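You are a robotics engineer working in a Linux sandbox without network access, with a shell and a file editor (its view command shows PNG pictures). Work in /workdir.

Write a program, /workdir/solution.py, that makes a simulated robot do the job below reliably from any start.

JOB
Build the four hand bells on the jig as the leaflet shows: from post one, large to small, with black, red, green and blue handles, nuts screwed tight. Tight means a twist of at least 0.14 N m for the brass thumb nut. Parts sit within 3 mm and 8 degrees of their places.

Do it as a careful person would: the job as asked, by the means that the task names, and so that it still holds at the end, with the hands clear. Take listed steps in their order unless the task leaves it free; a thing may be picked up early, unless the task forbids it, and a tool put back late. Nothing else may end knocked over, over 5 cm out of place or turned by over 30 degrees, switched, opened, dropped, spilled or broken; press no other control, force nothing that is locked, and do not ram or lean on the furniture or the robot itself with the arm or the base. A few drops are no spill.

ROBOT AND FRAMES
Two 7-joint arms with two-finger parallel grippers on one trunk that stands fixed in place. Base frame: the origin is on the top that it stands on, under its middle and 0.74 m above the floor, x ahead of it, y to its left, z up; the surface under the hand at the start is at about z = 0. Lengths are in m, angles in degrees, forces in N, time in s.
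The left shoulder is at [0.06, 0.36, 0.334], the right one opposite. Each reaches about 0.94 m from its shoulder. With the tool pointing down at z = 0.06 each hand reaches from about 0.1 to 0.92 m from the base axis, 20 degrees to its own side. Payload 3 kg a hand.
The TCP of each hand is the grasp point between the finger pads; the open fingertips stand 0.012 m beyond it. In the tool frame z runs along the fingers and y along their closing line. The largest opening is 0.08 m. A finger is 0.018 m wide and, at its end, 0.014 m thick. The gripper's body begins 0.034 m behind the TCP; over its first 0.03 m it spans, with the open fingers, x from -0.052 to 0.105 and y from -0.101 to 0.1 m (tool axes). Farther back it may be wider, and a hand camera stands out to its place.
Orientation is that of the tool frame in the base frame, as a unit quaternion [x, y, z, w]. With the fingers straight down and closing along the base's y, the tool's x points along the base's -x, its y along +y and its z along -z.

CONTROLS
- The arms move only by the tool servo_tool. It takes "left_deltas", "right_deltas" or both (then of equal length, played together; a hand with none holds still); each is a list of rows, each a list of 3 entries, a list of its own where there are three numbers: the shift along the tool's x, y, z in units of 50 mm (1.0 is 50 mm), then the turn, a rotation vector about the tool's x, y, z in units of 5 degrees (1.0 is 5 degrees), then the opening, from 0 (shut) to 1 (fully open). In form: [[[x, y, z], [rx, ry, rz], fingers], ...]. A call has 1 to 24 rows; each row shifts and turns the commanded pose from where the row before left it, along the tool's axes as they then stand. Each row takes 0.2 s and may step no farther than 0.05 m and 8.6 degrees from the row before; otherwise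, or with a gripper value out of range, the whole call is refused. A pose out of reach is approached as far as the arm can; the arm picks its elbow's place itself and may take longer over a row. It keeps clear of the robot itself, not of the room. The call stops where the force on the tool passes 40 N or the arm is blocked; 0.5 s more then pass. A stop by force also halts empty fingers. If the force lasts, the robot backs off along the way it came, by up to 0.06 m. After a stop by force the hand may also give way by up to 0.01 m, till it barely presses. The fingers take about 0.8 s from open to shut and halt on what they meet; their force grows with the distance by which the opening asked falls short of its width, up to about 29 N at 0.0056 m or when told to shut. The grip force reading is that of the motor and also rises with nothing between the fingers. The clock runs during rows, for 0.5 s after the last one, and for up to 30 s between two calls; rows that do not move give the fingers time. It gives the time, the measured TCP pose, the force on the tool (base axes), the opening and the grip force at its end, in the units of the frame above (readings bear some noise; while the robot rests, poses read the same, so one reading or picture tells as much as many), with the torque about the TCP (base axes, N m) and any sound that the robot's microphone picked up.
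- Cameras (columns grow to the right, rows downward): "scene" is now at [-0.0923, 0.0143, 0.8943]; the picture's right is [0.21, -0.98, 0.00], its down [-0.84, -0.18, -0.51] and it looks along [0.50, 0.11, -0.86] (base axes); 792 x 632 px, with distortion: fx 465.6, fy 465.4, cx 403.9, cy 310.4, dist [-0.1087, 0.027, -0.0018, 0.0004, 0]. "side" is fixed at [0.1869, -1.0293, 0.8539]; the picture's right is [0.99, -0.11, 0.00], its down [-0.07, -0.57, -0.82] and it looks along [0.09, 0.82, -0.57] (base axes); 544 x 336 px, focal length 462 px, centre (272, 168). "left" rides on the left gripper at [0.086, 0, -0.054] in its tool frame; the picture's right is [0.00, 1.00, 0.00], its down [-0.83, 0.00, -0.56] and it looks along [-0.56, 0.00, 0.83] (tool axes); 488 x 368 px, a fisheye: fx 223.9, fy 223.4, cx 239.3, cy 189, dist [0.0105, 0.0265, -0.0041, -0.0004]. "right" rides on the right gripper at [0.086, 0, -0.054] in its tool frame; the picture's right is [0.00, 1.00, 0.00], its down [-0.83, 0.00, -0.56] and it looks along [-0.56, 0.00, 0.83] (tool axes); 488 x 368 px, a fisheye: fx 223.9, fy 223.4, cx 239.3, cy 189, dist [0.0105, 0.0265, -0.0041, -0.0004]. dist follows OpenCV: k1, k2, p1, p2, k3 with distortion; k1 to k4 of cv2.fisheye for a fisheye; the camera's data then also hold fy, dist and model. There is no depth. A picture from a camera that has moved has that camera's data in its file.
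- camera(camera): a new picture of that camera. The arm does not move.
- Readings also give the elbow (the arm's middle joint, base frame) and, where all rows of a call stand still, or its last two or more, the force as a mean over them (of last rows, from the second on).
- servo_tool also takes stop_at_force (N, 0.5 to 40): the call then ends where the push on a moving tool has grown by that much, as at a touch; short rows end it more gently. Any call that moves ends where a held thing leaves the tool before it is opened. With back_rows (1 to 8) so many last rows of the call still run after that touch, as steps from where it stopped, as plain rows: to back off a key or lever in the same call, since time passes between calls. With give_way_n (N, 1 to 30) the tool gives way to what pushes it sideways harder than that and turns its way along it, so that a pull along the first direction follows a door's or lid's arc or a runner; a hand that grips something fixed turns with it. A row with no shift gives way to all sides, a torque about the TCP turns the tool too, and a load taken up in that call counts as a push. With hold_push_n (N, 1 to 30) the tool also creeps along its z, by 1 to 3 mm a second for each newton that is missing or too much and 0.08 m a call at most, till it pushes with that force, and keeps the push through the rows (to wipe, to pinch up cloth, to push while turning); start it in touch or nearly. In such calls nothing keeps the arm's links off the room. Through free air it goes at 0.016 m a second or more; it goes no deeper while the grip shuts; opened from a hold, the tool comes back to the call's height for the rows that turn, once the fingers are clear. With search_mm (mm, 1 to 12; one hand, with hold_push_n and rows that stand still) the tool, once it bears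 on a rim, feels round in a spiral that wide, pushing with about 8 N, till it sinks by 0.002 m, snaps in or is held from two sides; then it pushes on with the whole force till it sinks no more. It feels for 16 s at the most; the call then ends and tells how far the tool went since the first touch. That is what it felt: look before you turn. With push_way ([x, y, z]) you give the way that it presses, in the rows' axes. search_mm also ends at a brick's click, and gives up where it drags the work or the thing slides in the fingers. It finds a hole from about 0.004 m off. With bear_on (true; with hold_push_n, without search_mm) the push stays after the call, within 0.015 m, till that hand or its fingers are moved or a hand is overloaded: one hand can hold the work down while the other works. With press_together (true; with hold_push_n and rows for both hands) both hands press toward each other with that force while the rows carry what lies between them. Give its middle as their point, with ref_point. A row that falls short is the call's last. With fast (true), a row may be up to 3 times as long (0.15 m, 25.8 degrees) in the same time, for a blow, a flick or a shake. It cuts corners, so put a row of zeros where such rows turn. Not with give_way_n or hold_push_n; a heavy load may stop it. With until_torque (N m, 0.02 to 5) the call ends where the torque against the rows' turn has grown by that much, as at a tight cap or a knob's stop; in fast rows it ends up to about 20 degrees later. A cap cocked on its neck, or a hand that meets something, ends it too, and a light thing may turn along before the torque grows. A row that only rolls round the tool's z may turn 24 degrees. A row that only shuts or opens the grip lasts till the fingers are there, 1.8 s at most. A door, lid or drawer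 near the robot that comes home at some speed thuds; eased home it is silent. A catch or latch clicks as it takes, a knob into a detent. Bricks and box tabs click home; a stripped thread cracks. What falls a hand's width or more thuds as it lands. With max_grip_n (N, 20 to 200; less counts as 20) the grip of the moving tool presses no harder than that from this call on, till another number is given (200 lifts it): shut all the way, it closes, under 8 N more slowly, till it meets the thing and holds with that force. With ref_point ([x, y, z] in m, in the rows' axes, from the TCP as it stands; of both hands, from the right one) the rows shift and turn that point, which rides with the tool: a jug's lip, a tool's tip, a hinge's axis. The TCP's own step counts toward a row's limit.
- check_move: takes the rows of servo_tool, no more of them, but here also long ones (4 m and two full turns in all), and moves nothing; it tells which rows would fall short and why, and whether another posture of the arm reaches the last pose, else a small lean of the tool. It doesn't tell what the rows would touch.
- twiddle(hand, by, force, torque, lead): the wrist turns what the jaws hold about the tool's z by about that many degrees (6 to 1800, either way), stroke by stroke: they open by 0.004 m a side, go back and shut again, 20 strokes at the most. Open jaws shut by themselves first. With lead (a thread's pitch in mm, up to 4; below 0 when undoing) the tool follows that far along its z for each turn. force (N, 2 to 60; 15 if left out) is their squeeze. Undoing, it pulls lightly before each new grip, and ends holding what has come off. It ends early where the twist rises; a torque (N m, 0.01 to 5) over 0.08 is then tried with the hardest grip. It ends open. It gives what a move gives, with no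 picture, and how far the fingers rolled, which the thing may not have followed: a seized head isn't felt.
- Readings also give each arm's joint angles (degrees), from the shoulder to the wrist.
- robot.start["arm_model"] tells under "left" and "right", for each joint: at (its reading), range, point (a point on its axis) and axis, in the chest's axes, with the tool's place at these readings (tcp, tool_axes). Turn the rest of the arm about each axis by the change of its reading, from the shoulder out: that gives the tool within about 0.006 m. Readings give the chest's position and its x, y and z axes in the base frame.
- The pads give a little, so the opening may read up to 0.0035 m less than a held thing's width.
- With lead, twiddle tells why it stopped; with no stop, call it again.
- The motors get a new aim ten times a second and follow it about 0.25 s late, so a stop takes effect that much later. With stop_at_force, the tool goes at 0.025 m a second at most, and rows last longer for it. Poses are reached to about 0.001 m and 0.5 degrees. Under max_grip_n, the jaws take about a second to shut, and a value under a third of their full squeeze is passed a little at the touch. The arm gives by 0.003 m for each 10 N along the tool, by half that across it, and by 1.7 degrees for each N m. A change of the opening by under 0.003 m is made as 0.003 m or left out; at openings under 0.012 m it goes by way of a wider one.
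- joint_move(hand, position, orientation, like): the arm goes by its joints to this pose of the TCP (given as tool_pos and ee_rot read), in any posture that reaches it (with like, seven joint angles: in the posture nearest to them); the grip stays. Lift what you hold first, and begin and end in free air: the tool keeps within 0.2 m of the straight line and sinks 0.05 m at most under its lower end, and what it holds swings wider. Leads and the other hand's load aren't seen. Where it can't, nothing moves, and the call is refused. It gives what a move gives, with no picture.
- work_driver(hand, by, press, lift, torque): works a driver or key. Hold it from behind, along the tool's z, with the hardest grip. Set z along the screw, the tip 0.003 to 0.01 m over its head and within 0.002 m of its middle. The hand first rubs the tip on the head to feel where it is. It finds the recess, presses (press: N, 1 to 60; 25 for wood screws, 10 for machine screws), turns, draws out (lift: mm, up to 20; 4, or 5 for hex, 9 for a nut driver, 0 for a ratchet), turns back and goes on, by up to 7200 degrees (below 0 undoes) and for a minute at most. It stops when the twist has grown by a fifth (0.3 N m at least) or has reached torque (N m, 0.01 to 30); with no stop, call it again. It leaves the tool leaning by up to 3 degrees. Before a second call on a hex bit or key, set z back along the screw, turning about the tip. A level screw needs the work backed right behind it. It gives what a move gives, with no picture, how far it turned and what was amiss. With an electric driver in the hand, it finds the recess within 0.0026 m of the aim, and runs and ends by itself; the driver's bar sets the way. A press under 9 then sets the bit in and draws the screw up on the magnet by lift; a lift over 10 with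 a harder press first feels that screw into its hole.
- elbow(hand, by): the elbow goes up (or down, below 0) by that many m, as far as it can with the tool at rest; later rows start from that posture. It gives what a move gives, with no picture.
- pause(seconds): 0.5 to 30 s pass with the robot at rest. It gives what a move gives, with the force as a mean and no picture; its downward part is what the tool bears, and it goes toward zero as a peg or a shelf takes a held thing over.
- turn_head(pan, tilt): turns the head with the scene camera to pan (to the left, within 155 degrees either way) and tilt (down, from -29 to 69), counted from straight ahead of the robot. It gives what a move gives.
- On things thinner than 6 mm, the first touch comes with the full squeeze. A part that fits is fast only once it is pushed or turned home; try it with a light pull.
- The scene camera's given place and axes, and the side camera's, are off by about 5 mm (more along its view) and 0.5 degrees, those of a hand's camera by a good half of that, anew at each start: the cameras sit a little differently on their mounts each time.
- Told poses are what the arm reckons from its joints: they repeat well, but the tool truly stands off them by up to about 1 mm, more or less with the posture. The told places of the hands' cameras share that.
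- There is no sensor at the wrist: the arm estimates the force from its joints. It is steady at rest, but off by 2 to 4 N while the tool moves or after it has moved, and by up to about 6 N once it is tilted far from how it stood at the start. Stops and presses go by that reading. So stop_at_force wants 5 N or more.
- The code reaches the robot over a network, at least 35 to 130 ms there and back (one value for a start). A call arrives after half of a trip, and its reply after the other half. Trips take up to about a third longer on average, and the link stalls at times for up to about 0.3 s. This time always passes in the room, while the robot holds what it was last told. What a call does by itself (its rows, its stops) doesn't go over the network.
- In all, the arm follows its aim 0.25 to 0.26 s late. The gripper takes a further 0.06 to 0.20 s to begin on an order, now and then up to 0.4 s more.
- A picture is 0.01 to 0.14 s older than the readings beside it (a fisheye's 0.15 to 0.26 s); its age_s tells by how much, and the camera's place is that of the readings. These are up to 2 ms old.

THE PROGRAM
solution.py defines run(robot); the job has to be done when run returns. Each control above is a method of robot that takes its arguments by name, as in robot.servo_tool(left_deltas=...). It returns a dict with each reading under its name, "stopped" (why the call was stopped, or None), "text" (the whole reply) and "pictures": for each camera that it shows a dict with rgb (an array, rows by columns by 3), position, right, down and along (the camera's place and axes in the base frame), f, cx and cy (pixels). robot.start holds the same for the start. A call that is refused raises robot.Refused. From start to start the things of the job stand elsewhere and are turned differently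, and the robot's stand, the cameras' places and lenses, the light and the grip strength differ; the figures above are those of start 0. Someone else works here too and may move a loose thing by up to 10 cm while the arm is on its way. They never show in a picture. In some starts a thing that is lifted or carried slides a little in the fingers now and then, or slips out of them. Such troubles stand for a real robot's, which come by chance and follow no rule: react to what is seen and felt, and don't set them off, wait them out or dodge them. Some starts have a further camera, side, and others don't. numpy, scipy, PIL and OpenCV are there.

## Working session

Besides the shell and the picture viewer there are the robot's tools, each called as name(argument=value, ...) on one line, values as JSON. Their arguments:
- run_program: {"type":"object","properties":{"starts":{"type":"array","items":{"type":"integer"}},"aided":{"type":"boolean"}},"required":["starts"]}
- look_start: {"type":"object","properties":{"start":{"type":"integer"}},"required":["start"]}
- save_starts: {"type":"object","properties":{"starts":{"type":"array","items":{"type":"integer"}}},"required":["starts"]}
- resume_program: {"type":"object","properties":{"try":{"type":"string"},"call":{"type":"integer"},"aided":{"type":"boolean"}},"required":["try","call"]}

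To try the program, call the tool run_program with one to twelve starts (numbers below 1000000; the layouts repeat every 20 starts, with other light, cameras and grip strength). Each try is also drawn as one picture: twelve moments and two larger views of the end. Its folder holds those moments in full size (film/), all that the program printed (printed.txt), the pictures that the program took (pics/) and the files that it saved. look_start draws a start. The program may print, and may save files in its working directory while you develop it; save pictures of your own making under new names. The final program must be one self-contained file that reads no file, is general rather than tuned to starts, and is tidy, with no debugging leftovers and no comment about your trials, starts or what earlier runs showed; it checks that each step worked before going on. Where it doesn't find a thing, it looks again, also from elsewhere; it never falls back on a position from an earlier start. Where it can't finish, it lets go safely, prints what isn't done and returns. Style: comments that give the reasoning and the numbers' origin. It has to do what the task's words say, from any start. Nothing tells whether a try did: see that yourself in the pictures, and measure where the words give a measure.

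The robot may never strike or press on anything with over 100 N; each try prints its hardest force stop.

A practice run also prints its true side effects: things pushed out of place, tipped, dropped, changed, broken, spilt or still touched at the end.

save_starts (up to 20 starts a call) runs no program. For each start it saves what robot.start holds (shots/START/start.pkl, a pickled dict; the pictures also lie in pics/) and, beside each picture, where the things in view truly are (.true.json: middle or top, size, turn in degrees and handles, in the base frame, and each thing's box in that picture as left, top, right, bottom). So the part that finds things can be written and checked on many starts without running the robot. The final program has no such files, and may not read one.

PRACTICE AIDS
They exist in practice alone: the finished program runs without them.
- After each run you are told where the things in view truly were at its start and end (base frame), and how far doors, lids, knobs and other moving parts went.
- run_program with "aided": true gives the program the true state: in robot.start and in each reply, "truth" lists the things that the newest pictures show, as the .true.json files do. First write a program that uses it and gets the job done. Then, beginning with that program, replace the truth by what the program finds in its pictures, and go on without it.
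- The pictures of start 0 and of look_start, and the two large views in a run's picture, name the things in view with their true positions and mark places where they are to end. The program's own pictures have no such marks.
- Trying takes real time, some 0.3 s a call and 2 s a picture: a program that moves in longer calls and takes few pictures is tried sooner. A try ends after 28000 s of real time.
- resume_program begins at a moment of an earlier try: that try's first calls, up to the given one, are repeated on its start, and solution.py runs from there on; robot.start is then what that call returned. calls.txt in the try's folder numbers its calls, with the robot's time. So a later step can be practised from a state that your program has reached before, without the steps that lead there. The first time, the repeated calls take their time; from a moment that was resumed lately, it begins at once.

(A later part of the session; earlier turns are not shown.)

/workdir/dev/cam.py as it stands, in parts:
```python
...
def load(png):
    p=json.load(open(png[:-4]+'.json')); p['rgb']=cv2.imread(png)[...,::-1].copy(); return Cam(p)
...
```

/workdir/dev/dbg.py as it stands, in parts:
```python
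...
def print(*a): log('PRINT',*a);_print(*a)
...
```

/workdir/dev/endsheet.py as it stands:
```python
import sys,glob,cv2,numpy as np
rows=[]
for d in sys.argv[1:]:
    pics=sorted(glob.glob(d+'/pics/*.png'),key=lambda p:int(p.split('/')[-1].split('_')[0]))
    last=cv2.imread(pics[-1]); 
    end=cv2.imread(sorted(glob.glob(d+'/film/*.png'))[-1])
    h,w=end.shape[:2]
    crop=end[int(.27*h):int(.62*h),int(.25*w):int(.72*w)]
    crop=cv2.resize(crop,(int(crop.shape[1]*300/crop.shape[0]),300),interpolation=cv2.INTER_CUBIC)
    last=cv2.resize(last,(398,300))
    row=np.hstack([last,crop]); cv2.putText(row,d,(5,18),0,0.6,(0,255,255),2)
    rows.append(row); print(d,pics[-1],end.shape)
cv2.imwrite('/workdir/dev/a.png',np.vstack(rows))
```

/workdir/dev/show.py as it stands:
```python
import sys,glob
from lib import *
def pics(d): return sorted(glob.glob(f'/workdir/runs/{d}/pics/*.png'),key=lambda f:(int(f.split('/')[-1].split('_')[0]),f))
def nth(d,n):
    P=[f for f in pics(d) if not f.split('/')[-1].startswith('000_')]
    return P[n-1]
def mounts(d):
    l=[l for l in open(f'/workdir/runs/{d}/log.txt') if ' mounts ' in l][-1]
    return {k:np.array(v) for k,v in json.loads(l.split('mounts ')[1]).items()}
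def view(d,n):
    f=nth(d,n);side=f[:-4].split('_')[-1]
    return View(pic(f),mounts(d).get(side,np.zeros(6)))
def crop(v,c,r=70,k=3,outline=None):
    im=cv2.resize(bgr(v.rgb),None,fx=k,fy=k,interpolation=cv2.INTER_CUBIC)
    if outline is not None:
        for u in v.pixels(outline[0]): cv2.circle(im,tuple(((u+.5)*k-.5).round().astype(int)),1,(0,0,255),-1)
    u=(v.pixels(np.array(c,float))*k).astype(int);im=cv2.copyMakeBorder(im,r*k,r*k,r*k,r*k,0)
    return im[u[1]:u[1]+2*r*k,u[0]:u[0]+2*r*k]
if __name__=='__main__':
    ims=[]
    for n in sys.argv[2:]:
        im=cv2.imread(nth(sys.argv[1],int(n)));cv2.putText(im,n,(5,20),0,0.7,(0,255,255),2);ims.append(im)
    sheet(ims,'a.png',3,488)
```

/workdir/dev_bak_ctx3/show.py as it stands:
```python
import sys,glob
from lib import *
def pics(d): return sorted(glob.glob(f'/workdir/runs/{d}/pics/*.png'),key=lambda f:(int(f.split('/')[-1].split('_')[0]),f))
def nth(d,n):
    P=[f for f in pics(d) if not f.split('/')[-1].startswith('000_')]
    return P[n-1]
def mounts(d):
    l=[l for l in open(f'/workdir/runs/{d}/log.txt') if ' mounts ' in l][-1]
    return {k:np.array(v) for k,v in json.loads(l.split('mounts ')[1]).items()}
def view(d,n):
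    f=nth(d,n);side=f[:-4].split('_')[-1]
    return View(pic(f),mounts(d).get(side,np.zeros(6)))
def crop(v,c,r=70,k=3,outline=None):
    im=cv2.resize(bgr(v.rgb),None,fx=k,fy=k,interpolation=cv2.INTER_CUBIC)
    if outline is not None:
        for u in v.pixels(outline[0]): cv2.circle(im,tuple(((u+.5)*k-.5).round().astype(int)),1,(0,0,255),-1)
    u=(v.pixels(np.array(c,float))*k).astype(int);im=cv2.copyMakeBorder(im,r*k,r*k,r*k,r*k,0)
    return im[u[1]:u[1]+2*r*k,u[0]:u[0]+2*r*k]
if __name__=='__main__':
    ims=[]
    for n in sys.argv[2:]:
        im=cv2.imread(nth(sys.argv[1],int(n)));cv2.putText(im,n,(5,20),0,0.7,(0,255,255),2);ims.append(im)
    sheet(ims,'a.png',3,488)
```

```bash
cd /workdir/runs; md5sum ../solution.py; python /workdir/dev/endsheet.py 050_* >/dev/null; cd ../dev; python - <<'P'
from show import *
for d,lo in (('050_start134',128),('050_start136',160)):
    calls=[int(l.split()[0]) for l in open(f'/workdir/runs/{d}/calls.txt') if 'camera' in l]
    P=[p for p in pics(d) if not p.split('/')[-1].startswith('000_')]
    print(d,len(P),[l.split()[0] for l in open(f'/workdir/runs/{d}/calls.txt') if 'twiddle' in l])
    print(' '.join(f"{n}:{calls[n-1]}{P[n-1].split('_')[-1][0]}{tuple((np.array(json.load(open(P[n-1][:-3]+'json'))['position'])*100).round().astype(int).tolist())}".replace(' ','') for n in range(lo,len(P)+1)))
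P
```

```text
f3d49e3cc40c9579be453b150b87d598  ../solution.py
050_start134 160 ['600', '601', '602', '639', '640', '641', '763', '764', '765']
128:779r(35,-15,26) 129:783r(30,-9,26) 130:787r(27,-14,26) 131:791r(21,-10,26) 132:795r(24,-25,18) 133:808l(26,-33,16) 134:812l(24,-18,16) 135:838r(35,-15,28) 136:842r(30,-9,28) 137:846r(33,-9,19) 138:850r(38,-15,17) 139:854r(27,-4,17) 140:872r(35,-15,28) 141:876r(30,-9,28) 142:880r(26,-6,14) 143:900r(35,-15,28) 144:904r(30,-9,28) 145:908r(25,-6,14) 146:928r(35,-15,28) 147:932r(30,-9,28) 148:936r(25,-6,14) 149:956r(35,-15,28) 150:960r(30,-9,28) 151:964r(25,-6,14) 152:984r(35,-15,28) 153:988r(30,-9,28) 154:992r(25,-7,14) 155:1012r(35,-15,28) 156:1016r(30,-9,28) 157:1020r(25,-6,14) 158:1040r(35,-15,28) 159:1044r(30,-9,28) 160:1048r(25,-6,14)
050_start136 176 ['739', '740', '741', '830', '831', '832', '1027', '1028', '1029', '1227', '1228', '1229']
160:1060l(28,-14,17) 161:1064l(31,-22,17) 162:1081r(34,-26,28) 163:1085r(31,-19,28) 164:1089r(29,-21,19) 165:1102l(34,-28,17) 166:1106l(25,-15,17) 167:1133r(34,-26,28) 168:1137r(31,-19,28) 169:1141r(28,-23,16) 170:1149r(9,20,25) 171:1204r(9,18,25) 172:1220r(9,18,30) 173:1224r(12,11,28) 174:1235r(16,11,28) 175:1239r(20,13,28) 176:1243r(23,22,28)
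```

View /workdir/dev/a.png

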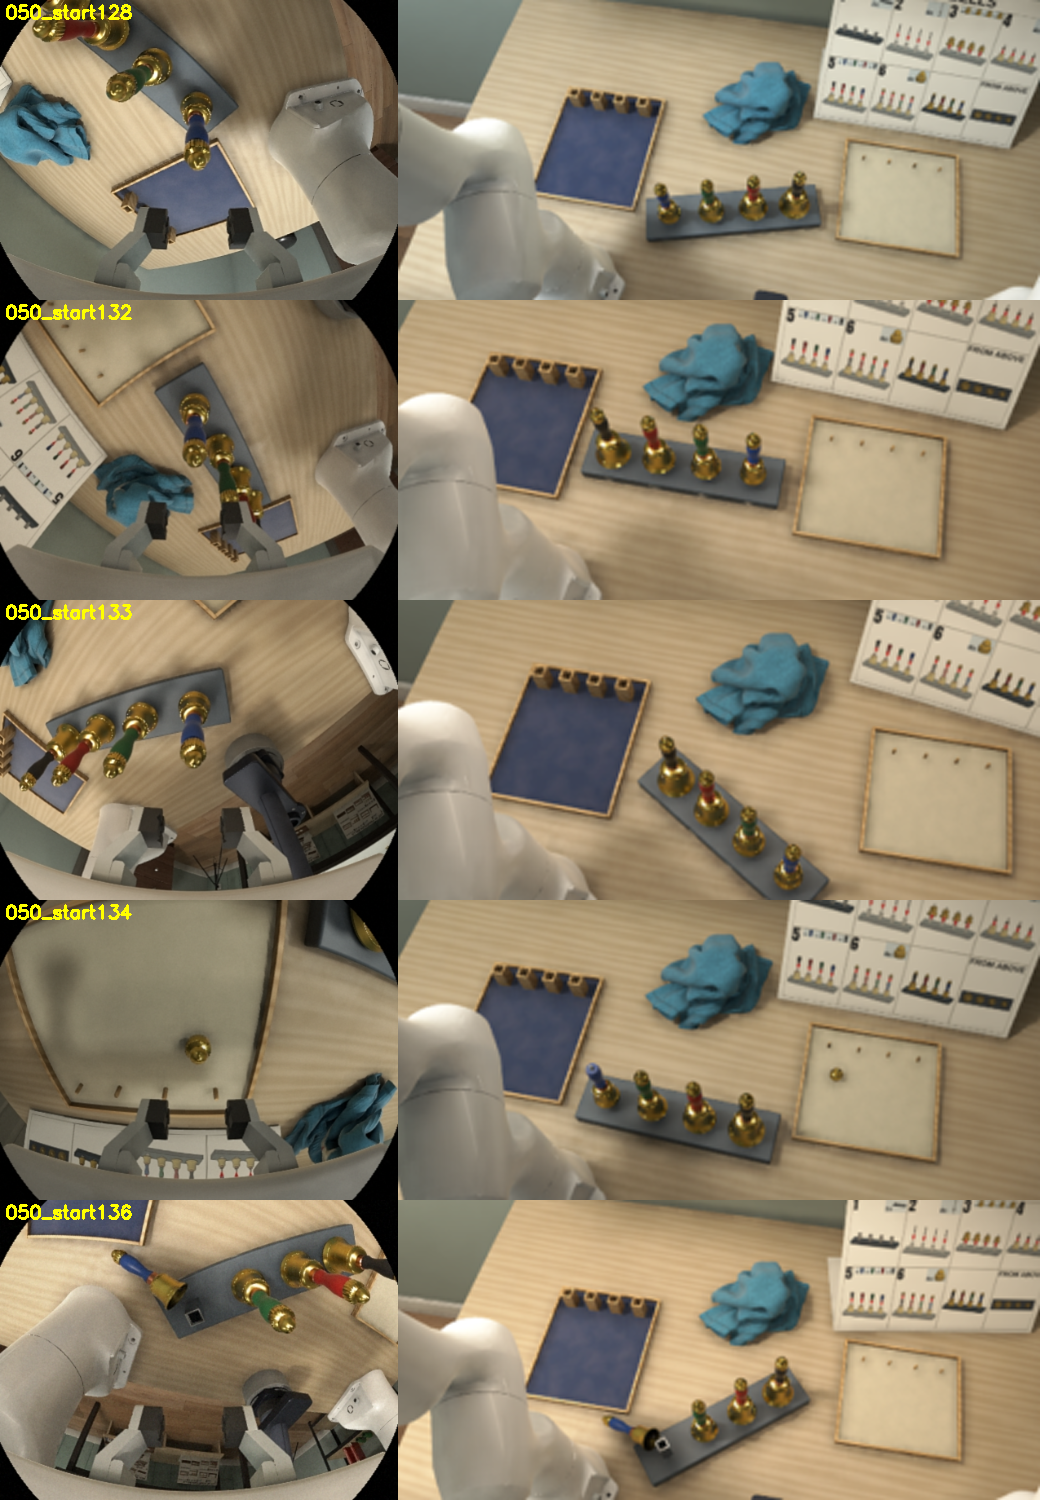

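```bash
cd /workdir/dev; ls; wc -l p*.py; cat p9_job.py
```

```text
a.png
aims.py
aimset.pkl
b.png
b1.png
base0.py
base1.py
benches.pkl
bm.py
cam.py
cases_cup.pkl
cases_dle.pkl
cases_nut.pkl
cases_ule.pkl
chk.py
dbg.py
dbg2.py
drop.py
e1.py
e2.py
e3.py
ed.py
endsheet.py
exp.sh
extra.py
frames.pkl
g.py
held.pkl
heldset.py
kin.py
last_dev.py
lay.py
lg.sh
lg2.sh
lib.py
lint.py
ls3.py
mc.py
mc2.py
mc3.py
mc_a_cup.pkl
mc_a_dle.pkl
mc_a_nut.pkl
mc_a_ule.pkl
mc_b_cup.pkl
mc_b_dle.pkl
mc_b_nut.pkl
mc_b_ule.pkl
mc_c_cup.pkl
mc_c_dle.pkl
mc_c_nut.pkl
mc_c_ule.pkl
mc_d_cup.pkl
mc_d_dle.pkl
mc_d_nut.pkl
mc_d_ule.pkl
mcall.sh
mk.sh
mkres.py
o1.txt
o2.txt
off.py
off2.py
off3.py
off4.py
old
p1_core.py
p2_fit.py
p3_shapes.py
p4_see.py
p5_plan.py
p6_bench.py
p7_fit.py
p8_right.py
p9_job.py
par.py
pk.py
probe.py
rep.py
res.py
sheet.py
shot.py
show.py
state.py
survey_body.py
t.py
t2.py
t3.py
t4.py
te2.py
trayend.pkl
trayend.py
trayfull.py
x.py
z.py
z2.py
   401 p1_core.py
    84 p2_fit.py
   181 p3_shapes.py
   434 p4_see.py
   160 p5_plan.py
   260 p6_bench.py
   239 p7_fit.py
   278 p8_right.py
   174 p9_job.py
     1 par.py
    24 pk.py
     8 probe.py
  2244 total
# ------------------------------------------------------------------------------------- the job

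# The leaflet's steps in order, each for posts one to four.
LEAFLET = [[ROD] * 4, CUPS, [FERRULE] * 4, HANDLES, [NUT] * 4]
THREAD_PITCH_MM = 0.8  # the rod is 5 mm thick, with the standard thread
NUT_TURN = 2160  # a nut bears on the handle after six turns
NUT_TORQUE = 0.2  # N m; well over the 0.14 asked for, and under what makes the pads slip


class Builder(Righter):
    """The steps of the job."""

    def __init__(self, robot):
        super().__init__(robot)
        self.turned, self.tight = [0] * 4, [False] * 4  # how far each nut has been turned, and to what end

    def turning_grip(self, index):
        """A grip from straight above on the nut on a rod. A stroke of twiddle rolls the hand by up to 90
        degrees each way, and by less where the robot is in its own way; the more, the better."""
        point, width = self.bells[index][-1].base + 0.011 * UP, 2 * NUT.radius
        blocks = self.blocks(self.bells[index])
        grips = [Grip(side, point, yaw, 0, width, width + PLAY) for side, yaw in product(SHOULDER, range(0, 360, 15))]
        free = {(grip.side, grip.yaw) for grip in grips if best_of([grip], blocks)}
        for grip in grips:
            grip.merit = 2 * min((abs(turn) for turn in range(-105, 106, 15)
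                                  if (grip.side, (grip.yaw + turn) % 360) not in free), default=120)
        if grip := best_of(map(self.rated, grips), blocks):
            return grip
        raise Trouble(f"no hand can turn the nut on post {index + 1}")

    def tighten(self, index, grip):
        """Screws the nut on a rod down on the handle."""
        arm, nut = self.take(grip.side), self.bells[index][-1]
        arm.opening = grip.opening
        arm.go(hover(grip, nut.top), grip.axes)
        log("hover", grip)
        seen = recognise(arm.look(), nut, 4 * MM)
        if seen is None:
            raise Trouble(f"the nut does not show on post {index + 1}")
        arm.move(at(seen.base, arm.point[2]))
        if not arm.lower_to(grip.point[2]):
            raise Trouble(f"a finger met the nut on post {index + 1}")
        limit, ending = self.turned[index] + 1.5 * NUT_TURN, None
        while self.turned[index] < limit and not ending:
            arm.reply = self.robot.twiddle(hand=arm.side, by=900, lead=THREAD_PITCH_MM, torque=NUT_TORQUE)
            self.turned[index] += arm.reply["fingers rolled"]
            ending = arm.reply["stopped"] or (arm.reply["fingers rolled"] < 10 and "the hand does not turn")
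            log("twiddle", index, self.turned[index], arm.reached, arm.reading("torque"), arm.reading("finger_gap"))
        # A twist that rises long before the nut can be down means that it binds, not that it is tight.
        self.tight[index] = "rose to the torque asked for" in str(ending) and self.turned[index] > 0.7 * NUT_TURN
        arm.take_stock()
        arm.set_fingers(grip.opening)
        arm.move(axes=grip.axes)  # the way up is known to be free at this yaw
        arm.rise()
        if not self.tight[index]:
            raise Trouble(f"the nut on post {index + 1} did not get tight: {ending or 'it goes on turning'}")

    def screw_down(self, index):
        for _ in range(4):
            try:
                grip = self.turning_grip(index)
                with noting_failure(self.failed_grips, grip):
                    self.tighten(index, grip)
            except Trouble as trouble:
                self.recover(trouble)
            if self.tight[index]:
                return

    def fetch(self, shape, index):
        """Gets a standing part into a hand. One that lies is stood up, and one that is hemmed in is
        given room; it then has to be fetched anew."""
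        for count, parts in enumerate(self.sightings(shape)):
            hemmed_in = []
            log("sighted", count, *parts)
            for part in sorted(parts, key=lambda part: (self.failures_at(part), not part.upright)):
                if self.failures_at(part) >= 8:
                    continue
                # Beyond its tray a part is seen at a slant, at which a lying ferrule looks like a standing one.
                plain = count == 0 and part.upright and self.trays[tray_of(shape)].holds(part.base)
                seen = part if part.shape is ROD or (plain and not self.failures_at(part)) else self.look_closely(part)
                if seen is None:
                    self.failed_parts += [part] * 4  # a likeness that fails twice is passed over from then on
                    continue
                grip = self.grip_on(seen, index)
                log("chosen", seen, grip)
                if grip:
                    # Where even the best grip has failed twice, something unseen may be in its way.
                    if self.failures_like(grip) < 2 or not self.nudge(seen):
                        self.take_up(seen, grip)
                    return
                hemmed_in.append(seen)
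            for part in hemmed_in:
                self.failed_parts.append(part)
                if self.make_room(part, index) or self.nudge(part):
                    return
        raise Missing(f"no {shape.name} is to be seen within reach")

    def recover(self, trouble=None):
        """Lifts the hands clear after a step went wrong, and notes if a held part is gone."""
        if trouble:
            print(f"Setback: {trouble}")
        for arm in self.arms.values():
            with suppress(Trouble):
                arm.rise()
        if self.held and not self.holding():
            self.lost_at[self.held.shape.name] = at(self.arms[self.grip.side].point, 0)
            self.held = None

    def add(self, shape, index):
        """Puts a part on its post, with new looks and other grips after each setback."""
        tries_left, doubtful, searches = 0, False, 0
        for _ in range(30):
            try:
                if self.held:
                    tries_left -= 1
                    if tries_left >= 0:
                        return self.put_on(index)
                    # It may not sit in the fingers as was thought, so it goes where it can be seen well.
                    (self.set_down if tries_left == -1 and shape is not ROD else self.put_back)()
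                if doubtful and self.inspect(shape, index):
                    return
                tries_left, doubtful = 0, False
                self.fetch(shape, index)
                tries_left = 3
            except Trouble as trouble:
                self.recover(trouble)
                # A part that left the fingers over its post may have gone on it.
                doubtful |= any(apart(arm.point, self.axis_of(index)) < 0.08 for arm in self.arms.values())
                searches += isinstance(trouble, Missing)
                if searches == 2:
                    break
        if self.held:
            self.put_back()

    def build(self):
        """Finds the fixtures, then follows the leaflet. A bell that lacks a part gets no further ones."""
        self.look_from_head()
        for colour in TRAYS:
            self.calibrate(colour)
        self.read_jig()
        for step, shapes in enumerate(LEAFLET):
            for index, shape in enumerate(shapes):
                if len(self.bells[index]) == step:
                    self.add(shape, index)
                if len(self.bells[index]) == len(LEAFLET):
                    self.screw_down(index)

    def leave(self):
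        """Frees both hands and takes them away from the work."""
        self.recover()
        if self.held:
            self.put_back()
        for arm in self.arms.values():
            self.park(arm)

    def undone(self):
        """Yields what is still to do, in words."""
        for index, bell in enumerate(self.bells):
            lacking = [shapes[index].name for shapes in LEAFLET[len(bell):]]
            if lacking:
                yield f"bell {index + 1} lacks: {', '.join(lacking)}"
            elif not self.tight[index]:
                yield f"the nut of bell {index + 1} is not tight"


def run(robot):
    builder = Builder(robot)
    for stage in (builder.build, builder.leave):
        try:
            stage()
        except (Trouble, robot.Refused) as trouble:
            print(f"Stopped: {trouble}")
    undone = list(builder.undone())
    print("Not done: " + "; ".join(undone) if undone else "All four bells are built and their nuts are tight.")
```

```bash
cd /workdir/runs/050_start136; ls; tail -n 75 calls.txt | cut -c1-260; tail -n 30 printed.txt | cut -c1-250
```

```text
calls.txt
film
film.png
pics
printed.txt
solution.py
1176 2501.1 s servo_tool
1177 2503.0 s servo_tool
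1178 2503.8 s servo_tool
1179 2504.6 s servo_tool
1180 2506.7 s servo_tool
1181 2507.5 s servo_tool
1182 2508.3 s servo_tool
1183 2509.1 s servo_tool
1184 2511.3 s servo_tool
1185 2512.1 s servo_tool
1186 2512.9 s servo_tool
1187 2515.2 s servo_tool
1188 2516.0 s servo_tool
1189 2516.8 s servo_tool
1190 2517.6 s servo_tool
1191 2519.8 s servo_tool
1192 2520.6 s servo_tool
1193 2521.4 s servo_tool
1194 2522.2 s servo_tool
1195 2524.5 s servo_tool
1196 2525.3 s servo_tool
1197 2526.1 s servo_tool
1198 2526.9 s servo_tool
1199 2529.1 s servo_tool
1200 2529.9 s servo_tool
1201 2531.1 s servo_tool
1202 2532.5 s joint_move
1203 2533.7 s servo_tool
1204 2534.2 s camera
1205 2535.1 s servo_tool
1206 2535.9 s servo_tool
1207 2536.7 s servo_tool
1208 2538.0 s servo_tool
1209 2538.8 s servo_tool
1210 2539.6 s servo_tool
1211 2540.4 s servo_tool
1212 2542.0 s servo_tool
1213 2542.8 s servo_tool
1214 2543.6 s servo_tool
1215 2545.8 s servo_tool
1216 2546.9 s servo_tool
1217 2547.9 s servo_tool
1218 2548.9 s servo_tool
1219 2549.8 s servo_tool
1220 2550.2 s camera
1221 2551.4 s servo_tool
1222 2553.3 s joint_move
1223 2554.3 s servo_tool
1224 2554.8 s camera
1225 2555.7 s servo_tool
1226 2559.1 s servo_tool
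1227 2627.1 s twiddle
1228 2688.1 s twiddle
1229 2691.1 s twiddle
1230 2692.7 s servo_tool
1231 2693.4 s servo_tool
1232 2694.7 s servo_tool
1233 2696.3 s joint_move
1234 2697.3 s servo_tool
1235 2697.8 s camera
1236 2699.0 s servo_tool
1237 2700.5 s joint_move
1238 2701.7 s servo_tool
1239 2702.2 s camera
1240 2703.2 s servo_tool
1241 2705.4 s joint_move
1242 2706.4 s servo_tool
1243 2706.9 s camera
1244 2708.0 s servo_tool
1245 2710.8 s joint_move
1246 2713.0 s joint_move
1247 2714.6 s joint_move
1248 2716.5 s joint_move
1249 2719.9 s joint_move
1250 2720.7 s servo_tool
Setback: the largest cup is not where it was seen
Setback: the left arm was stopped: stopped in row 4 (left hand): the held thing left the tool; the commanded pose is now the measured one
Setback: the right arm was stopped: stopped in row 3 (right hand): the held thing left the tool; the commanded pose is now the measured one
Setback: the left arm was stopped: stopped in row 7 (left hand): the held thing left the tool; the commanded pose is now the measured one
Setback: the nut does not go in place
Setback: the nut on post 4 did not get tight: the jaws are shut, and hold nothing
Setback: the nut does not show on post 4
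Setback: the nut does not show on post 4
Setback: the nut does not show on post 4
Not done: the nut of bell 4 is not tight
```

```bash
cd /workdir/dev; cat g.py; python g.py 050_start136 168 169 170 171 172 173 174 175; ls ../runs/050_start136/pics | tail -n 24
```

```text
import sys
from show import *
d=sys.argv[1];ims=[]
for n in map(int,sys.argv[2:]):
    f=nth(d,n);v=View(pic(f));im=cv2.imread(f);im=cv2.resize(im,(390,294));cv2.putText(im,f"{n} {v.eye.round(2)}",(5,20),0,0.6,(0,255,255),2);ims.append(im)
while len(ims)%4: ims.append(ims[0]*0)
cv2.imwrite('a.png',np.vstack([np.hstack(ims[i:i+4]) for i in range(0,len(ims),4)]))
908_right.json
908_right.png
912_right.json
912_right.png
926_left.json
926_left.png
931_left.json
931_left.png
958_right.json
958_right.png
962_right.json
962_right.png
966_right.json
966_right.png
976_right.json
976_right.png
980_right.json
980_right.png
984_right.json
984_right.png
988_right.json
988_right.png
992_right.json
992_right.png
```

```bash
cd /workdir/dev; cat p5_plan.py p6_bench.py
```

```text
# ------------------------------------------------------------------------ keeping the hand clear

def block(centre, top, radius=0.0, yaw=0.0, length=0.0, width=0.0):
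    """An obstacle: all that lies under `top` and within `radius` of a level rectangle."""
    return [*centre[:2], *heading(yaw)[:2], length / 2, width / 2, radius, top]


def part_blocks(part):
    blocks = []
    sin, cos = abs(part.axis[2]), math.hypot(*part.axis[:2])
    for (low, low_radius), (high, high_radius) in zip(part.shape.profile, part.shape.profile[1:]):
        middle, radius = part.base + part.axis * (low + high) / 2, max(low_radius, high_radius)
        top = middle[2] + sin * (high - low) / 2 + cos * radius
        blocks.append(block(middle, top, sin * radius, bearing(part.axis), cos * (high - low), 2 * (1 - sin) * radius))
    return blocks


def rim_blocks(frame, top=RIM_TOP):
    length, width = frame.length - RIM_WIDTH, frame.width - RIM_WIDTH
    return [block(frame.point(side * along / 2, side * across / 2, 0), top, RIM_WIDTH / 2,
                  frame.yaw, length - along, width - across)
            for side in (-1, 1) for along, across in ((length, 0), (0, width))]


# The arm that is not at work is parked pointing away from the job. A shoulder is 0.26 wide across
# its arm but only 0.12 along it, so this leaves the other hand the most room.
PARK_YAW, PARK_REACH = {"left": 115, "right": -115}, 0.6
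POLE = (-0.01, 0)
# The robot itself: the head's pole with its foot and bracket, and the arms' bases and shoulders.
ROBOT_BLOCKS = [block(POLE, 1.0, 0.04), block([0, 0], 0.1, 0.06), block([0.02, 0], 0.11, 0, 0, 0.12, 0.05),
                *(block(shoulder, 0.14, 0.085) for shoulder in SHOULDER.values()),
                *(block(SHOULDER[side], 0.45, 0.065, yaw + 90, 0.14) for side, yaw in PARK_YAW.items())]
WALL = block([0.72 + 0.5, 0], 1.0, 0, 0, 1.0, 4.0)  # it stands at x = 0.74 behind the table


def clearance(points, blocks):
    """The least distance from points to blocks, or 5 cm if it is more; negative inside one."""
    x, y, _, _, half_length, half_width, radius, top = blocks.T
    middle = points.mean(0)
    reach = np.linalg.norm(points - middle, axis=1).max() + 0.05 + half_length + half_width + radius
    near = (np.hypot(x - middle[0], y - middle[1]) < reach) & (top > points[:, 2].min() - 0.05)
    x, y, cos, sin, half_length, half_width, radius, top = blocks[near].T
    dx, dy = points[:, :1] - x, points[:, 1:2] - y
    along, across = abs(dx * cos + dy * sin) - half_length, abs(dy * cos - dx * sin) - half_width
    beside = np.hypot(np.maximum(along, 0), np.maximum(across, 0)) - radius
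    return np.maximum(beside, points[:, 2:] - top).min(initial=0.05)


def elbow_room(spot, blocks):
    """A bonus, as a length, for a spot far from what is taller than a rim: the palm is long and low."""
    return 0.3 * clearance(circle(at(spot, 0), 0.06)[0], blocks[blocks[:, -1] > 0.025])


def veil(view, blocks, trust):
    """Lessens the weight of the pixels that show these blocks."""
    ring = circle(np.zeros(3), 1, 32)[0][1::2]
    weight = np.ones_like(view.clear)
    for x, y, cos, sin, half_length, half_width, radius, top in blocks:
        corners = np.sign(ring) * [half_length, half_width, 0] + (radius + 1.5 * MM) * ring
        foot = polygon([x, y, 0] + corners @ [[cos, sin, 0], [-sin, cos, 0], UP], 0.01)[0]
        for loop in view.pixels(foot + np.linspace(0, top, 2 + round(top / (3 * MM)))[:, None, None] * UP):
            cv2.fillPoly(weight, [loop.round().astype(np.int32)], trust)
    view.clear *= weight


def box_points(xs, ys, zs, spacing):
    """Points on the faces of a box; its bounds and their spacing are in mm."""
    steps = [np.linspace(low, high, 1 + math.ceil(abs(high - low) / spacing)) for low, high in (xs, ys, zs)]
    grid = np.stack(np.meshgrid(*steps, indexing="ij"), -1) * MM
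    inside = np.zeros(grid.shape[:3], bool)
    inside[1:-1, 1:-1, 1:-1] = True
    return grid[~inside]


FINGERTIP, FINGER_HALF_WIDTH = 0.012, 0.009
# The hand behind its fingers, in tool axes.
HAND_BODY = np.vstack([
    box_points((-20, 20), (-103, 103), (-60, -34), 10),  # the palm
    box_points((-34, 34), (-103, 103), (-130, -60), 12),  # its back, up to the cable's plug
    box_points((-52, -26), (-16, 16), (-80, -38), 10),  # the box on its back
    box_points((20, 70), (-16, 16), (-80, -57), 10),  # the camera and its bracket
    box_points((80, 92), (-16, 16), (-80, -45), 10),
    box_points((92, 105), (-16, 16), (-80, -60), 10),
    box_points((44, 88), (-30, 30), (-160, -120), 12),  # the wrist
    *(circle(-z * UP, 0.055, 28)[0] for z in (0.14, 0.155, 0.17, 0.185, 0.2, 0.29))])


@cache
def finger_points(width, opening):
    """The room that the fingers need to close from an opening to a width. They thicken upward."""
    one = np.vstack([box_points((-9, 9), (width / MM / 2, opening / MM / 2 + thickness), zs, 3.5)
                     for zs, thickness in (((-5, 12), 14), ((-13, -5), 20), ((-34, -13), 26))])
    return np.vstack([one, one * [1, -1, 1]])


def finger_drop(pitch):
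    """How far the fingers' lowest corner hangs under the TCP."""
    return FINGERTIP * math.cos(math.radians(pitch)) + FINGER_HALF_WIDTH * abs(math.sin(math.radians(pitch)))


def reach_merit(grip):
    """How easily an arm reaches a pose from the travel height; -inf if it cannot."""
    if grip.point[2] > TRAVEL_Z:
        return -math.inf
    return rounded_reach_merit(grip.side, tuple(grip.point.round(2)), round(grip.yaw) % 360, round(grip.pitch))


@cache
def rounded_reach_merit(side, point, yaw, pitch):
    axes, merit = hand_axes(yaw, pitch), 25
    # The arm is folded most where its wrist passes the shoulder's height.
    for z in (point[2], max(point[2], SHOULDER[side][2] + HAND_LENGTH * axes[2, 2]), TRAVEL_Z):
        merit = min(merit, best_posture(side, at(point, z), axes)[1])
        if merit == -math.inf:
            return merit
    # An arm that reaches across the robot has to pass the head's pole: their radii add up to 0.11.
    gap = min(apart(link, POLE) for link in np.linspace(SHOULDER[side], point - HAND_LENGTH * axes[:, 2], 20))
    return merit - 2000 * max(0, 0.16 - gap) if gap > 0.11 else -math.inf


def room_merit(point, axes, width, opening, blocks):
    """How much room the hand has at a pose; -inf if it has none. The fingers' places are known to
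    a millimetre or two, the rest of the hand and what it passes only to several."""
    fingers = clearance(point + finger_points(width, opening) @ axes.T, blocks)
    if fingers <= 0:
        return -math.inf
    body = point + HAND_BODY @ axes.T
    rest = min(clearance(body, blocks), body[:, 2].min() - TRAY_FLOOR)
    return 40 * min(fingers / (5 * MM), 1) + 40 * min(rest / (20 * MM), 1) if rest > 4 * MM else -math.inf


@dataclass(eq=False)
class Grip:
    """A way of holding a part: the TCP's pose, the part's width there and the opening to come in with."""
    side: str
    point: np.ndarray
    yaw: float
    pitch: float
    width: float
    opening: float
    merit: float = 0.0
    rights: bool = False  # whether a lying part can be stood up from this grip

    @property
    def axes(self):
        return hand_axes(self.yaw, self.pitch)


def best_of(options, blocks, wanted=lambda grip: True):
    """The grip with the most merit, to which reach and room are added; None if none will do."""
    reachable = [replace(grip, merit=grip.merit + reach_merit(grip)) for grip in options]
    best = None
    for grip in sorted(reachable, key=lambda grip: -grip.merit):
        bar = best.merit if best else -math.inf
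        if grip.merit + 80 <= bar or grip.merit == -math.inf:
            break
        grip.merit += room_merit(grip.point, grip.axes, grip.width, grip.opening, blocks)
        if grip.merit > bar and wanted(grip):
            best = grip
    return best
# ------------------------------------------------------------------ what is known of the table

TRAYS = {"felt": (CUP_TRAY_SIZE, HOLDERS), "card": (SMALL_TRAY_SIZE, PEGS)}
SMALL_PARTS = [FERRULE, *HANDLES, NUT]


def nearer_side(point):
    return min(SHOULDER, key=lambda side: apart(point, SHOULDER[side]))


def tray_of(shape):
    return "card" if shape in SMALL_PARTS else "felt"


class Bench:
    """The two arms and all that the cameras have shown so far."""

    def __init__(self, robot):
        self.robot = robot
        self.arms = {side: Arm(robot, side) for side in SHOULDER}
        self.jig, self.trays, self.clutter = None, {}, np.zeros((0, 3))
        # The parts last seen in and around each tray, and those that were found or put elsewhere.
        self.loose = {place: [] for place in (*TRAYS, "astray")}
        self.bells = [[] for _ in range(4)]  # the parts on each post
        self.failed_parts = []  # one entry for each time that a loose part could not be picked up
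        self.failed_grips = []  # likewise for the poses of a hand that led to nothing
        self.laid = []  # the parts that were put down on their side, as they lay
        self.lost_at = {}  # for a shape: where such a part last slipped from the fingers

    def fittings(self):
        """The blocks of the trays' rims, holders and pegs, and of the jig's edges and posts."""
        jig, felt, card = self.jig, self.trays["felt"], self.trays["card"]
        posts = [block(post_top(jig, index), POST_TOP, 0, jig.yaw, POST_WIDTH, POST_WIDTH) for index in range(4)]
        holders = [block(felt.point(*place, 0), HOLDER_TOP, 0, felt.yaw, HOLDER_WIDTH, HOLDER_WIDTH)
                   for place in HOLDERS]
        pegs = [block(card.point(*place, 0), PEG_TOP, 2.5 * MM) for place in PEGS]
        return [*rim_blocks(felt), *rim_blocks(card), *rim_blocks(jig, PLATE_TOP), *posts, *holders, *pegs]

    def blocks(self, spare=(), feeling=False):
        """Everything that the hand has to miss, but for the parts in `spare`. The head's picture places
        the clutter only to a centimetre, which is allowed for unless the hand is feeling its way down."""
        blocks = [*ROBOT_BLOCKS, WALL, *self.fittings(), block(self.jig.centre, PLATE_TOP, 0, self.jig.yaw, *JIG_SIZE)]
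        allowance = 0 if feeling else 0.01 * LEAFLET_SLOPE
        blocks += [block(cell, min(cell[2] + allowance, LEAFLET_TOP), CLUTTER_CELL / 2) for cell in self.clutter]
        for parts in (*self.loose.values(), *self.bells):
            blocks += [piece for part in parts if part not in spare for piece in part_blocks(part)]
        return np.array(blocks)

    def masked(self, views, shape=None):
        """Views for finding a loose part: without the bells, and for a rod with less trust in the
        fittings, whose long edges look like one."""
        views = [View(view.picture, view.mount) for view in views]
        for view in views:
            veil(view, [piece for bell in self.bells for part in bell for piece in part_blocks(part)], 0)
            veil(view, self.fittings() if shape is FALLEN_ROD else [], 0.5)
        return views

    def floor_under(self, point):
        """The height that a loose part rests at."""
        if self.jig.holds(point):
            return PLATE_TOP
        return TRAY_FLOOR if any(tray.holds(point, -RIM_WIDTH / 2) for tray in self.trays.values()) else 0.0

    def is_open(self, point):
        """Whether a loose part can be at a point: not within the clutter, the robot or the jig's posts.
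        Seven cells of the clutter lie around a point inside it, and about half as many at its edge."""
        in_clutter = (np.linalg.norm(self.clutter[:, :2] - point[:2], axis=1) < 1.5 * CLUTTER_CELL).sum() > 5
        on_post = any(apart(point, post_top(self.jig, index)) < POST_WIDTH for index in range(4))
        return not in_clutter and not on_post and clearance(at(point, 0)[None], np.array([*ROBOT_BLOCKS, WALL])) >= 0

    def admits(self, part):
        """Whether a loose part can be where it seems to be. The jig's shaded side looks like a black handle."""
        off_jig = clearance(part.middle[None], np.array(rim_blocks(self.jig, PLATE_TOP)))
        return self.is_open(part.middle) and off_jig > 0.6 * part.shape.radius_at(part.shape.height / 2)

    def remoteness(self, point):
        """How far a point lies outside the part of the table that the arms reach well. The table ends
        0.32 to the side of each tray's middle."""
        low, high = sorted(tray.centre[1] for tray in self.trays.values())
        return apart(point, np.clip(point[:2], (STAND_FRONT + 0.04, low - 0.24), (0.62, high + 0.24)))

    def failures_like(self, grip):
        return sum(apart(grip.point, old.point) < 0.012 and abs(wrap(grip.yaw - old.yaw, 180)) < 25
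                   for old in self.failed_grips)

    def rated(self, grip):
        """The grip, with less merit if its arm has to be fetched first, or if one like it has failed."""
        penalty = 20 * self.arms[grip.side].parked + 60 * self.failures_like(grip) ** 2
        return replace(grip, merit=grip.merit - penalty)

    def park(self, arm):
        """Swings an arm back, clear of the other arm and of the head's view."""
        if not arm.parked:
            yaw = PARK_YAW[arm.side]
            arm.go(at(SHOULDER[arm.side] + PARK_REACH * heading(yaw), TRAVEL_Z), hand_axes(yaw))
            arm.parked = True

    def take(self, side):
        """One arm works at a time, while the other is parked."""
        for arm in self.arms.values():
            if arm.side != side:
                self.park(arm)
        self.arms[side].parked = False
        return self.arms[side]

    def views_of(self, target, distance, ways, sides=tuple(SHOULDER)):
        """Yields a picture of a place for each way (yaw, lean) of seeing it that an open hand can get to."""
        for yaw, lean in ways:
            options = []
            for side, turn, pitch in product(sides, range(-60, 61, 15), range(0, 46, 9)):
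                point, _ = viewpoint(target, distance, yaw + turn, lean, pitch)
                # The optical axis leans 34 degrees at pitch 0, and the middle of what the hand leaves
                # free of the picture is 18 degrees above it.
                off_centre = abs(lean + pitch - 16)
                merit = -abs(turn) - 2 * off_centre
                options.append(Grip(side, point, yaw + turn, pitch, FULL_OPENING, FULL_OPENING, merit))
            if pose := best_of(map(self.rated, options), self.blocks()):
                arm = self.take(pose.side)
                arm.opening = FULL_OPENING
                try:
                    arm.go(pose.point, pose.axes)
                except Short:
                    self.failed_grips.append(pose)
                else:
                    yield arm.look()

    def overview(self, centre, distance=0.28):
        """Two pictures from above, from places apart, so that heights show and highlights move."""
        side = nearer_side(centre)
        radial = bearing(centre - SHOULDER[side])
        views = [view for way in (-1, 1) for view in self.views_of(
            at(centre + way * 0.04 * heading(radial + 90), 0), distance, [(radial + way * 25, 0)], [side])]
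        if not views:
            raise Trouble(f"no hand gets a view of {np.round(centre, 2)}")
        return views

    def look_from_head(self):
        """Finds the jig, the trays and the clutter roughly, to about a centimetre."""
        for arm in self.arms.values():
            arm.move(np.array([min(arm.point[0], TRAVEL_X), arm.point[1], TRAVEL_Z]))
            self.park(arm)
        for pan, tilt in ((10, 66), (25, 60), (-10, 60)):
            self.robot.turn_head(pan=pan, tilt=tilt)
            time.sleep(0.3)
            view = View(self.robot.camera(camera="scene")["pictures"]["scene"])
            middle = np.array([0.35, 0.1, 0])
            jig = find_frame(view, "jig", JIG_SIZE, PLATE_TOP, middle, 0.6)
            trays = {colour: find_frame(view, colour, size, TRAY_FLOOR, middle, 0.6)
                     for colour, (size, _) in TRAYS.items()}
            if jig and all(trays.values()):
                self.jig, self.trays, self.clutter = jig, trays, find_clutter(view, [jig, *trays.values()])
                return
        raise Trouble("the jig and its two trays are not in sight")

    def calibrate(self, colour):
        """Looks a tray over with the nearer hand, and finds how that hand's camera is mounted."""
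        side = nearer_side(self.trays[colour].centre)
        arm, views = self.arms[side], []
        for distance in (0.34, 0.28, 0.31, 0.26):
            aimed_at = self.trays[colour].centre
            views += self.overview(aimed_at, distance)
            arm.mount, sharpness = fit_mount(views)
            latest = [View(view.picture, arm.mount) for view in views[-2:]]
            found = self.refit_tray(colour, latest) and apart(self.trays[colour].centre, aimed_at) < 0.03
            log("calibrate", sharpness, found)
            if found and len(views) > 2 and sharpness > 0.6:
                self.stock(colour, latest)
                return
        raise Trouble(f"the {side} camera does not show the tray and its own fingers clearly")

    def refit_tray(self, colour, views):
        """Notes where views show a tray. Returns whether they do."""
        tray, strength = find_tray(views, colour, *TRAYS[colour], self.trays[colour].centre)
        log("tray", strength)
        if strength > 0.3:
            self.trays[colour] = tray
        return strength > 0.3

    def read_jig(self):
        """Looks at both long sides of the jig. The digits are on one, and run from left to right."""
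        for distance in (0.19, 0.22):
            yaws = self.jig.yaw + 90, self.jig.yaw - 90
            views = [view for yaw in yaws for view in self.views_of(
                at(self.jig.centre - self.jig.width / 2 * heading(yaw), 0.012), distance, [(yaw, 30)])]
            if len(views) < 2:
                continue
            self.jig, strength = refit_frame(views, self.jig, jig_outline, 0.018)
            contrasts = [digit_contrast(view, self.jig) for view in views]
            if strength > 0.35 and abs(contrasts[0] - contrasts[1]) > 0.12:
                if contrasts[1] > contrasts[0]:
                    self.jig = self.jig.reversed()
                return
        raise Trouble("the digits on the jig cannot be made out")

    def stock(self, colour, views, wanted=None):
        """Notes the parts that views show in and around a tray."""
        tray, placed = self.trays[colour], [part.shape for bell in self.bells for part in bell]
        shapes = [shape for shape in (CUPS if colour == "felt" else SMALL_PARTS)
                  if placed.count(shape) < (4 if shape in (FERRULE, NUT) else 1)]
        self.loose[colour] = find_parts(self.masked(views), shapes, wanted, tray.centre, self)
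        if colour == "felt":
            self.loose[colour] += find_rods(views, tray)
        self.loose["astray"] = [part for part in self.loose["astray"] if part.shape is FALLEN_ROD or (
            apart(part.middle, tray.centre) > 0.15 and not any(map(part.overlaps, self.loose[colour])))]

    def forget(self, part):
        """Strikes a part off the lists, under whichever sighting of it."""
        self.loose = {place: [other for other in parts if not (other.shape is part.shape and other.overlaps(part))]
                      for place, parts in self.loose.items()}

    def note(self, part):
        self.forget(part)
        self.loose["astray"].append(part)

    def strays(self, shape, place):
        """The parts of a shape around a place that have not been seen by their tray."""
        views = self.overview(place, 0.26)
        known = [part for parts in self.loose.values() for part in parts]
        if shape is ROD:
            # A collar cannot lie inside another part.
            return [rod for rod in find_fallen_rods(self.masked(views, FALLEN_ROD), self)
                    if not any(apart(rod.base + SHANK_LENGTH * rod.axis, other.middle) < other.shape.radius + 5 * MM
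                               or (other.shape is FALLEN_ROD and rod.overlaps(other)) for other in known)]
        return [part for part in find_parts(self.masked(views), [shape], shape, place, self)
                if not any(map(part.overlaps, known))]

    def sightings(self, shape):
        """Yields lists of the loose parts of a shape: first those by their tray, then any others on the table."""
        colour = tray_of(shape)
        views = self.overview(self.trays[colour].centre)
        self.refit_tray(colour, views)
        self.stock(colour, views, shape)
        yield [part for part in self.loose[colour] if part.shape is shape]
        yield [part for part in self.loose["astray"] if part.shape.name == shape.name]
        home = self.lost_at.get(shape.name, self.trays[colour].centre)
        low, high = sorted(tray.centre[1] for tray in self.trays.values())
        places = [np.array([x, y, 0]) for x in (0.24, 0.46) for y in np.linspace(low - 0.2, high + 0.2, 6)]
        for place in [home] + sorted(places, key=lambda place: apart(place, home)):
            try:
                parts = self.strays(shape, place)
            except Trouble as trouble:
                print(trouble)
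            else:
                self.loose["astray"] += parts
                yield parts

    def look_closely(self, part):
        """A loose part as three near views show it, or None if they do not."""
        radial = bearing(part.middle - SHOULDER[nearer_side(part.middle)])
        views = list(self.views_of(part.middle, 0.17, [(radial, 0), (radial + 90, 28), (radial - 90, 28)]))
        seen, fit = fit_pose(self.masked(views, part.shape), part, self, True) if views else (part, 0)
        log("closely", len(views), part, seen, fit)
        self.forget(part)
        if fit < least_fit(part.shape) or not self.admits(seen):
            return None
        self.note(seen)
        return seen

    def failures_at(self, part):
        return sum(apart(part.middle, old.middle) < 0.008 and old.shape is part.shape for old in self.failed_parts)
```

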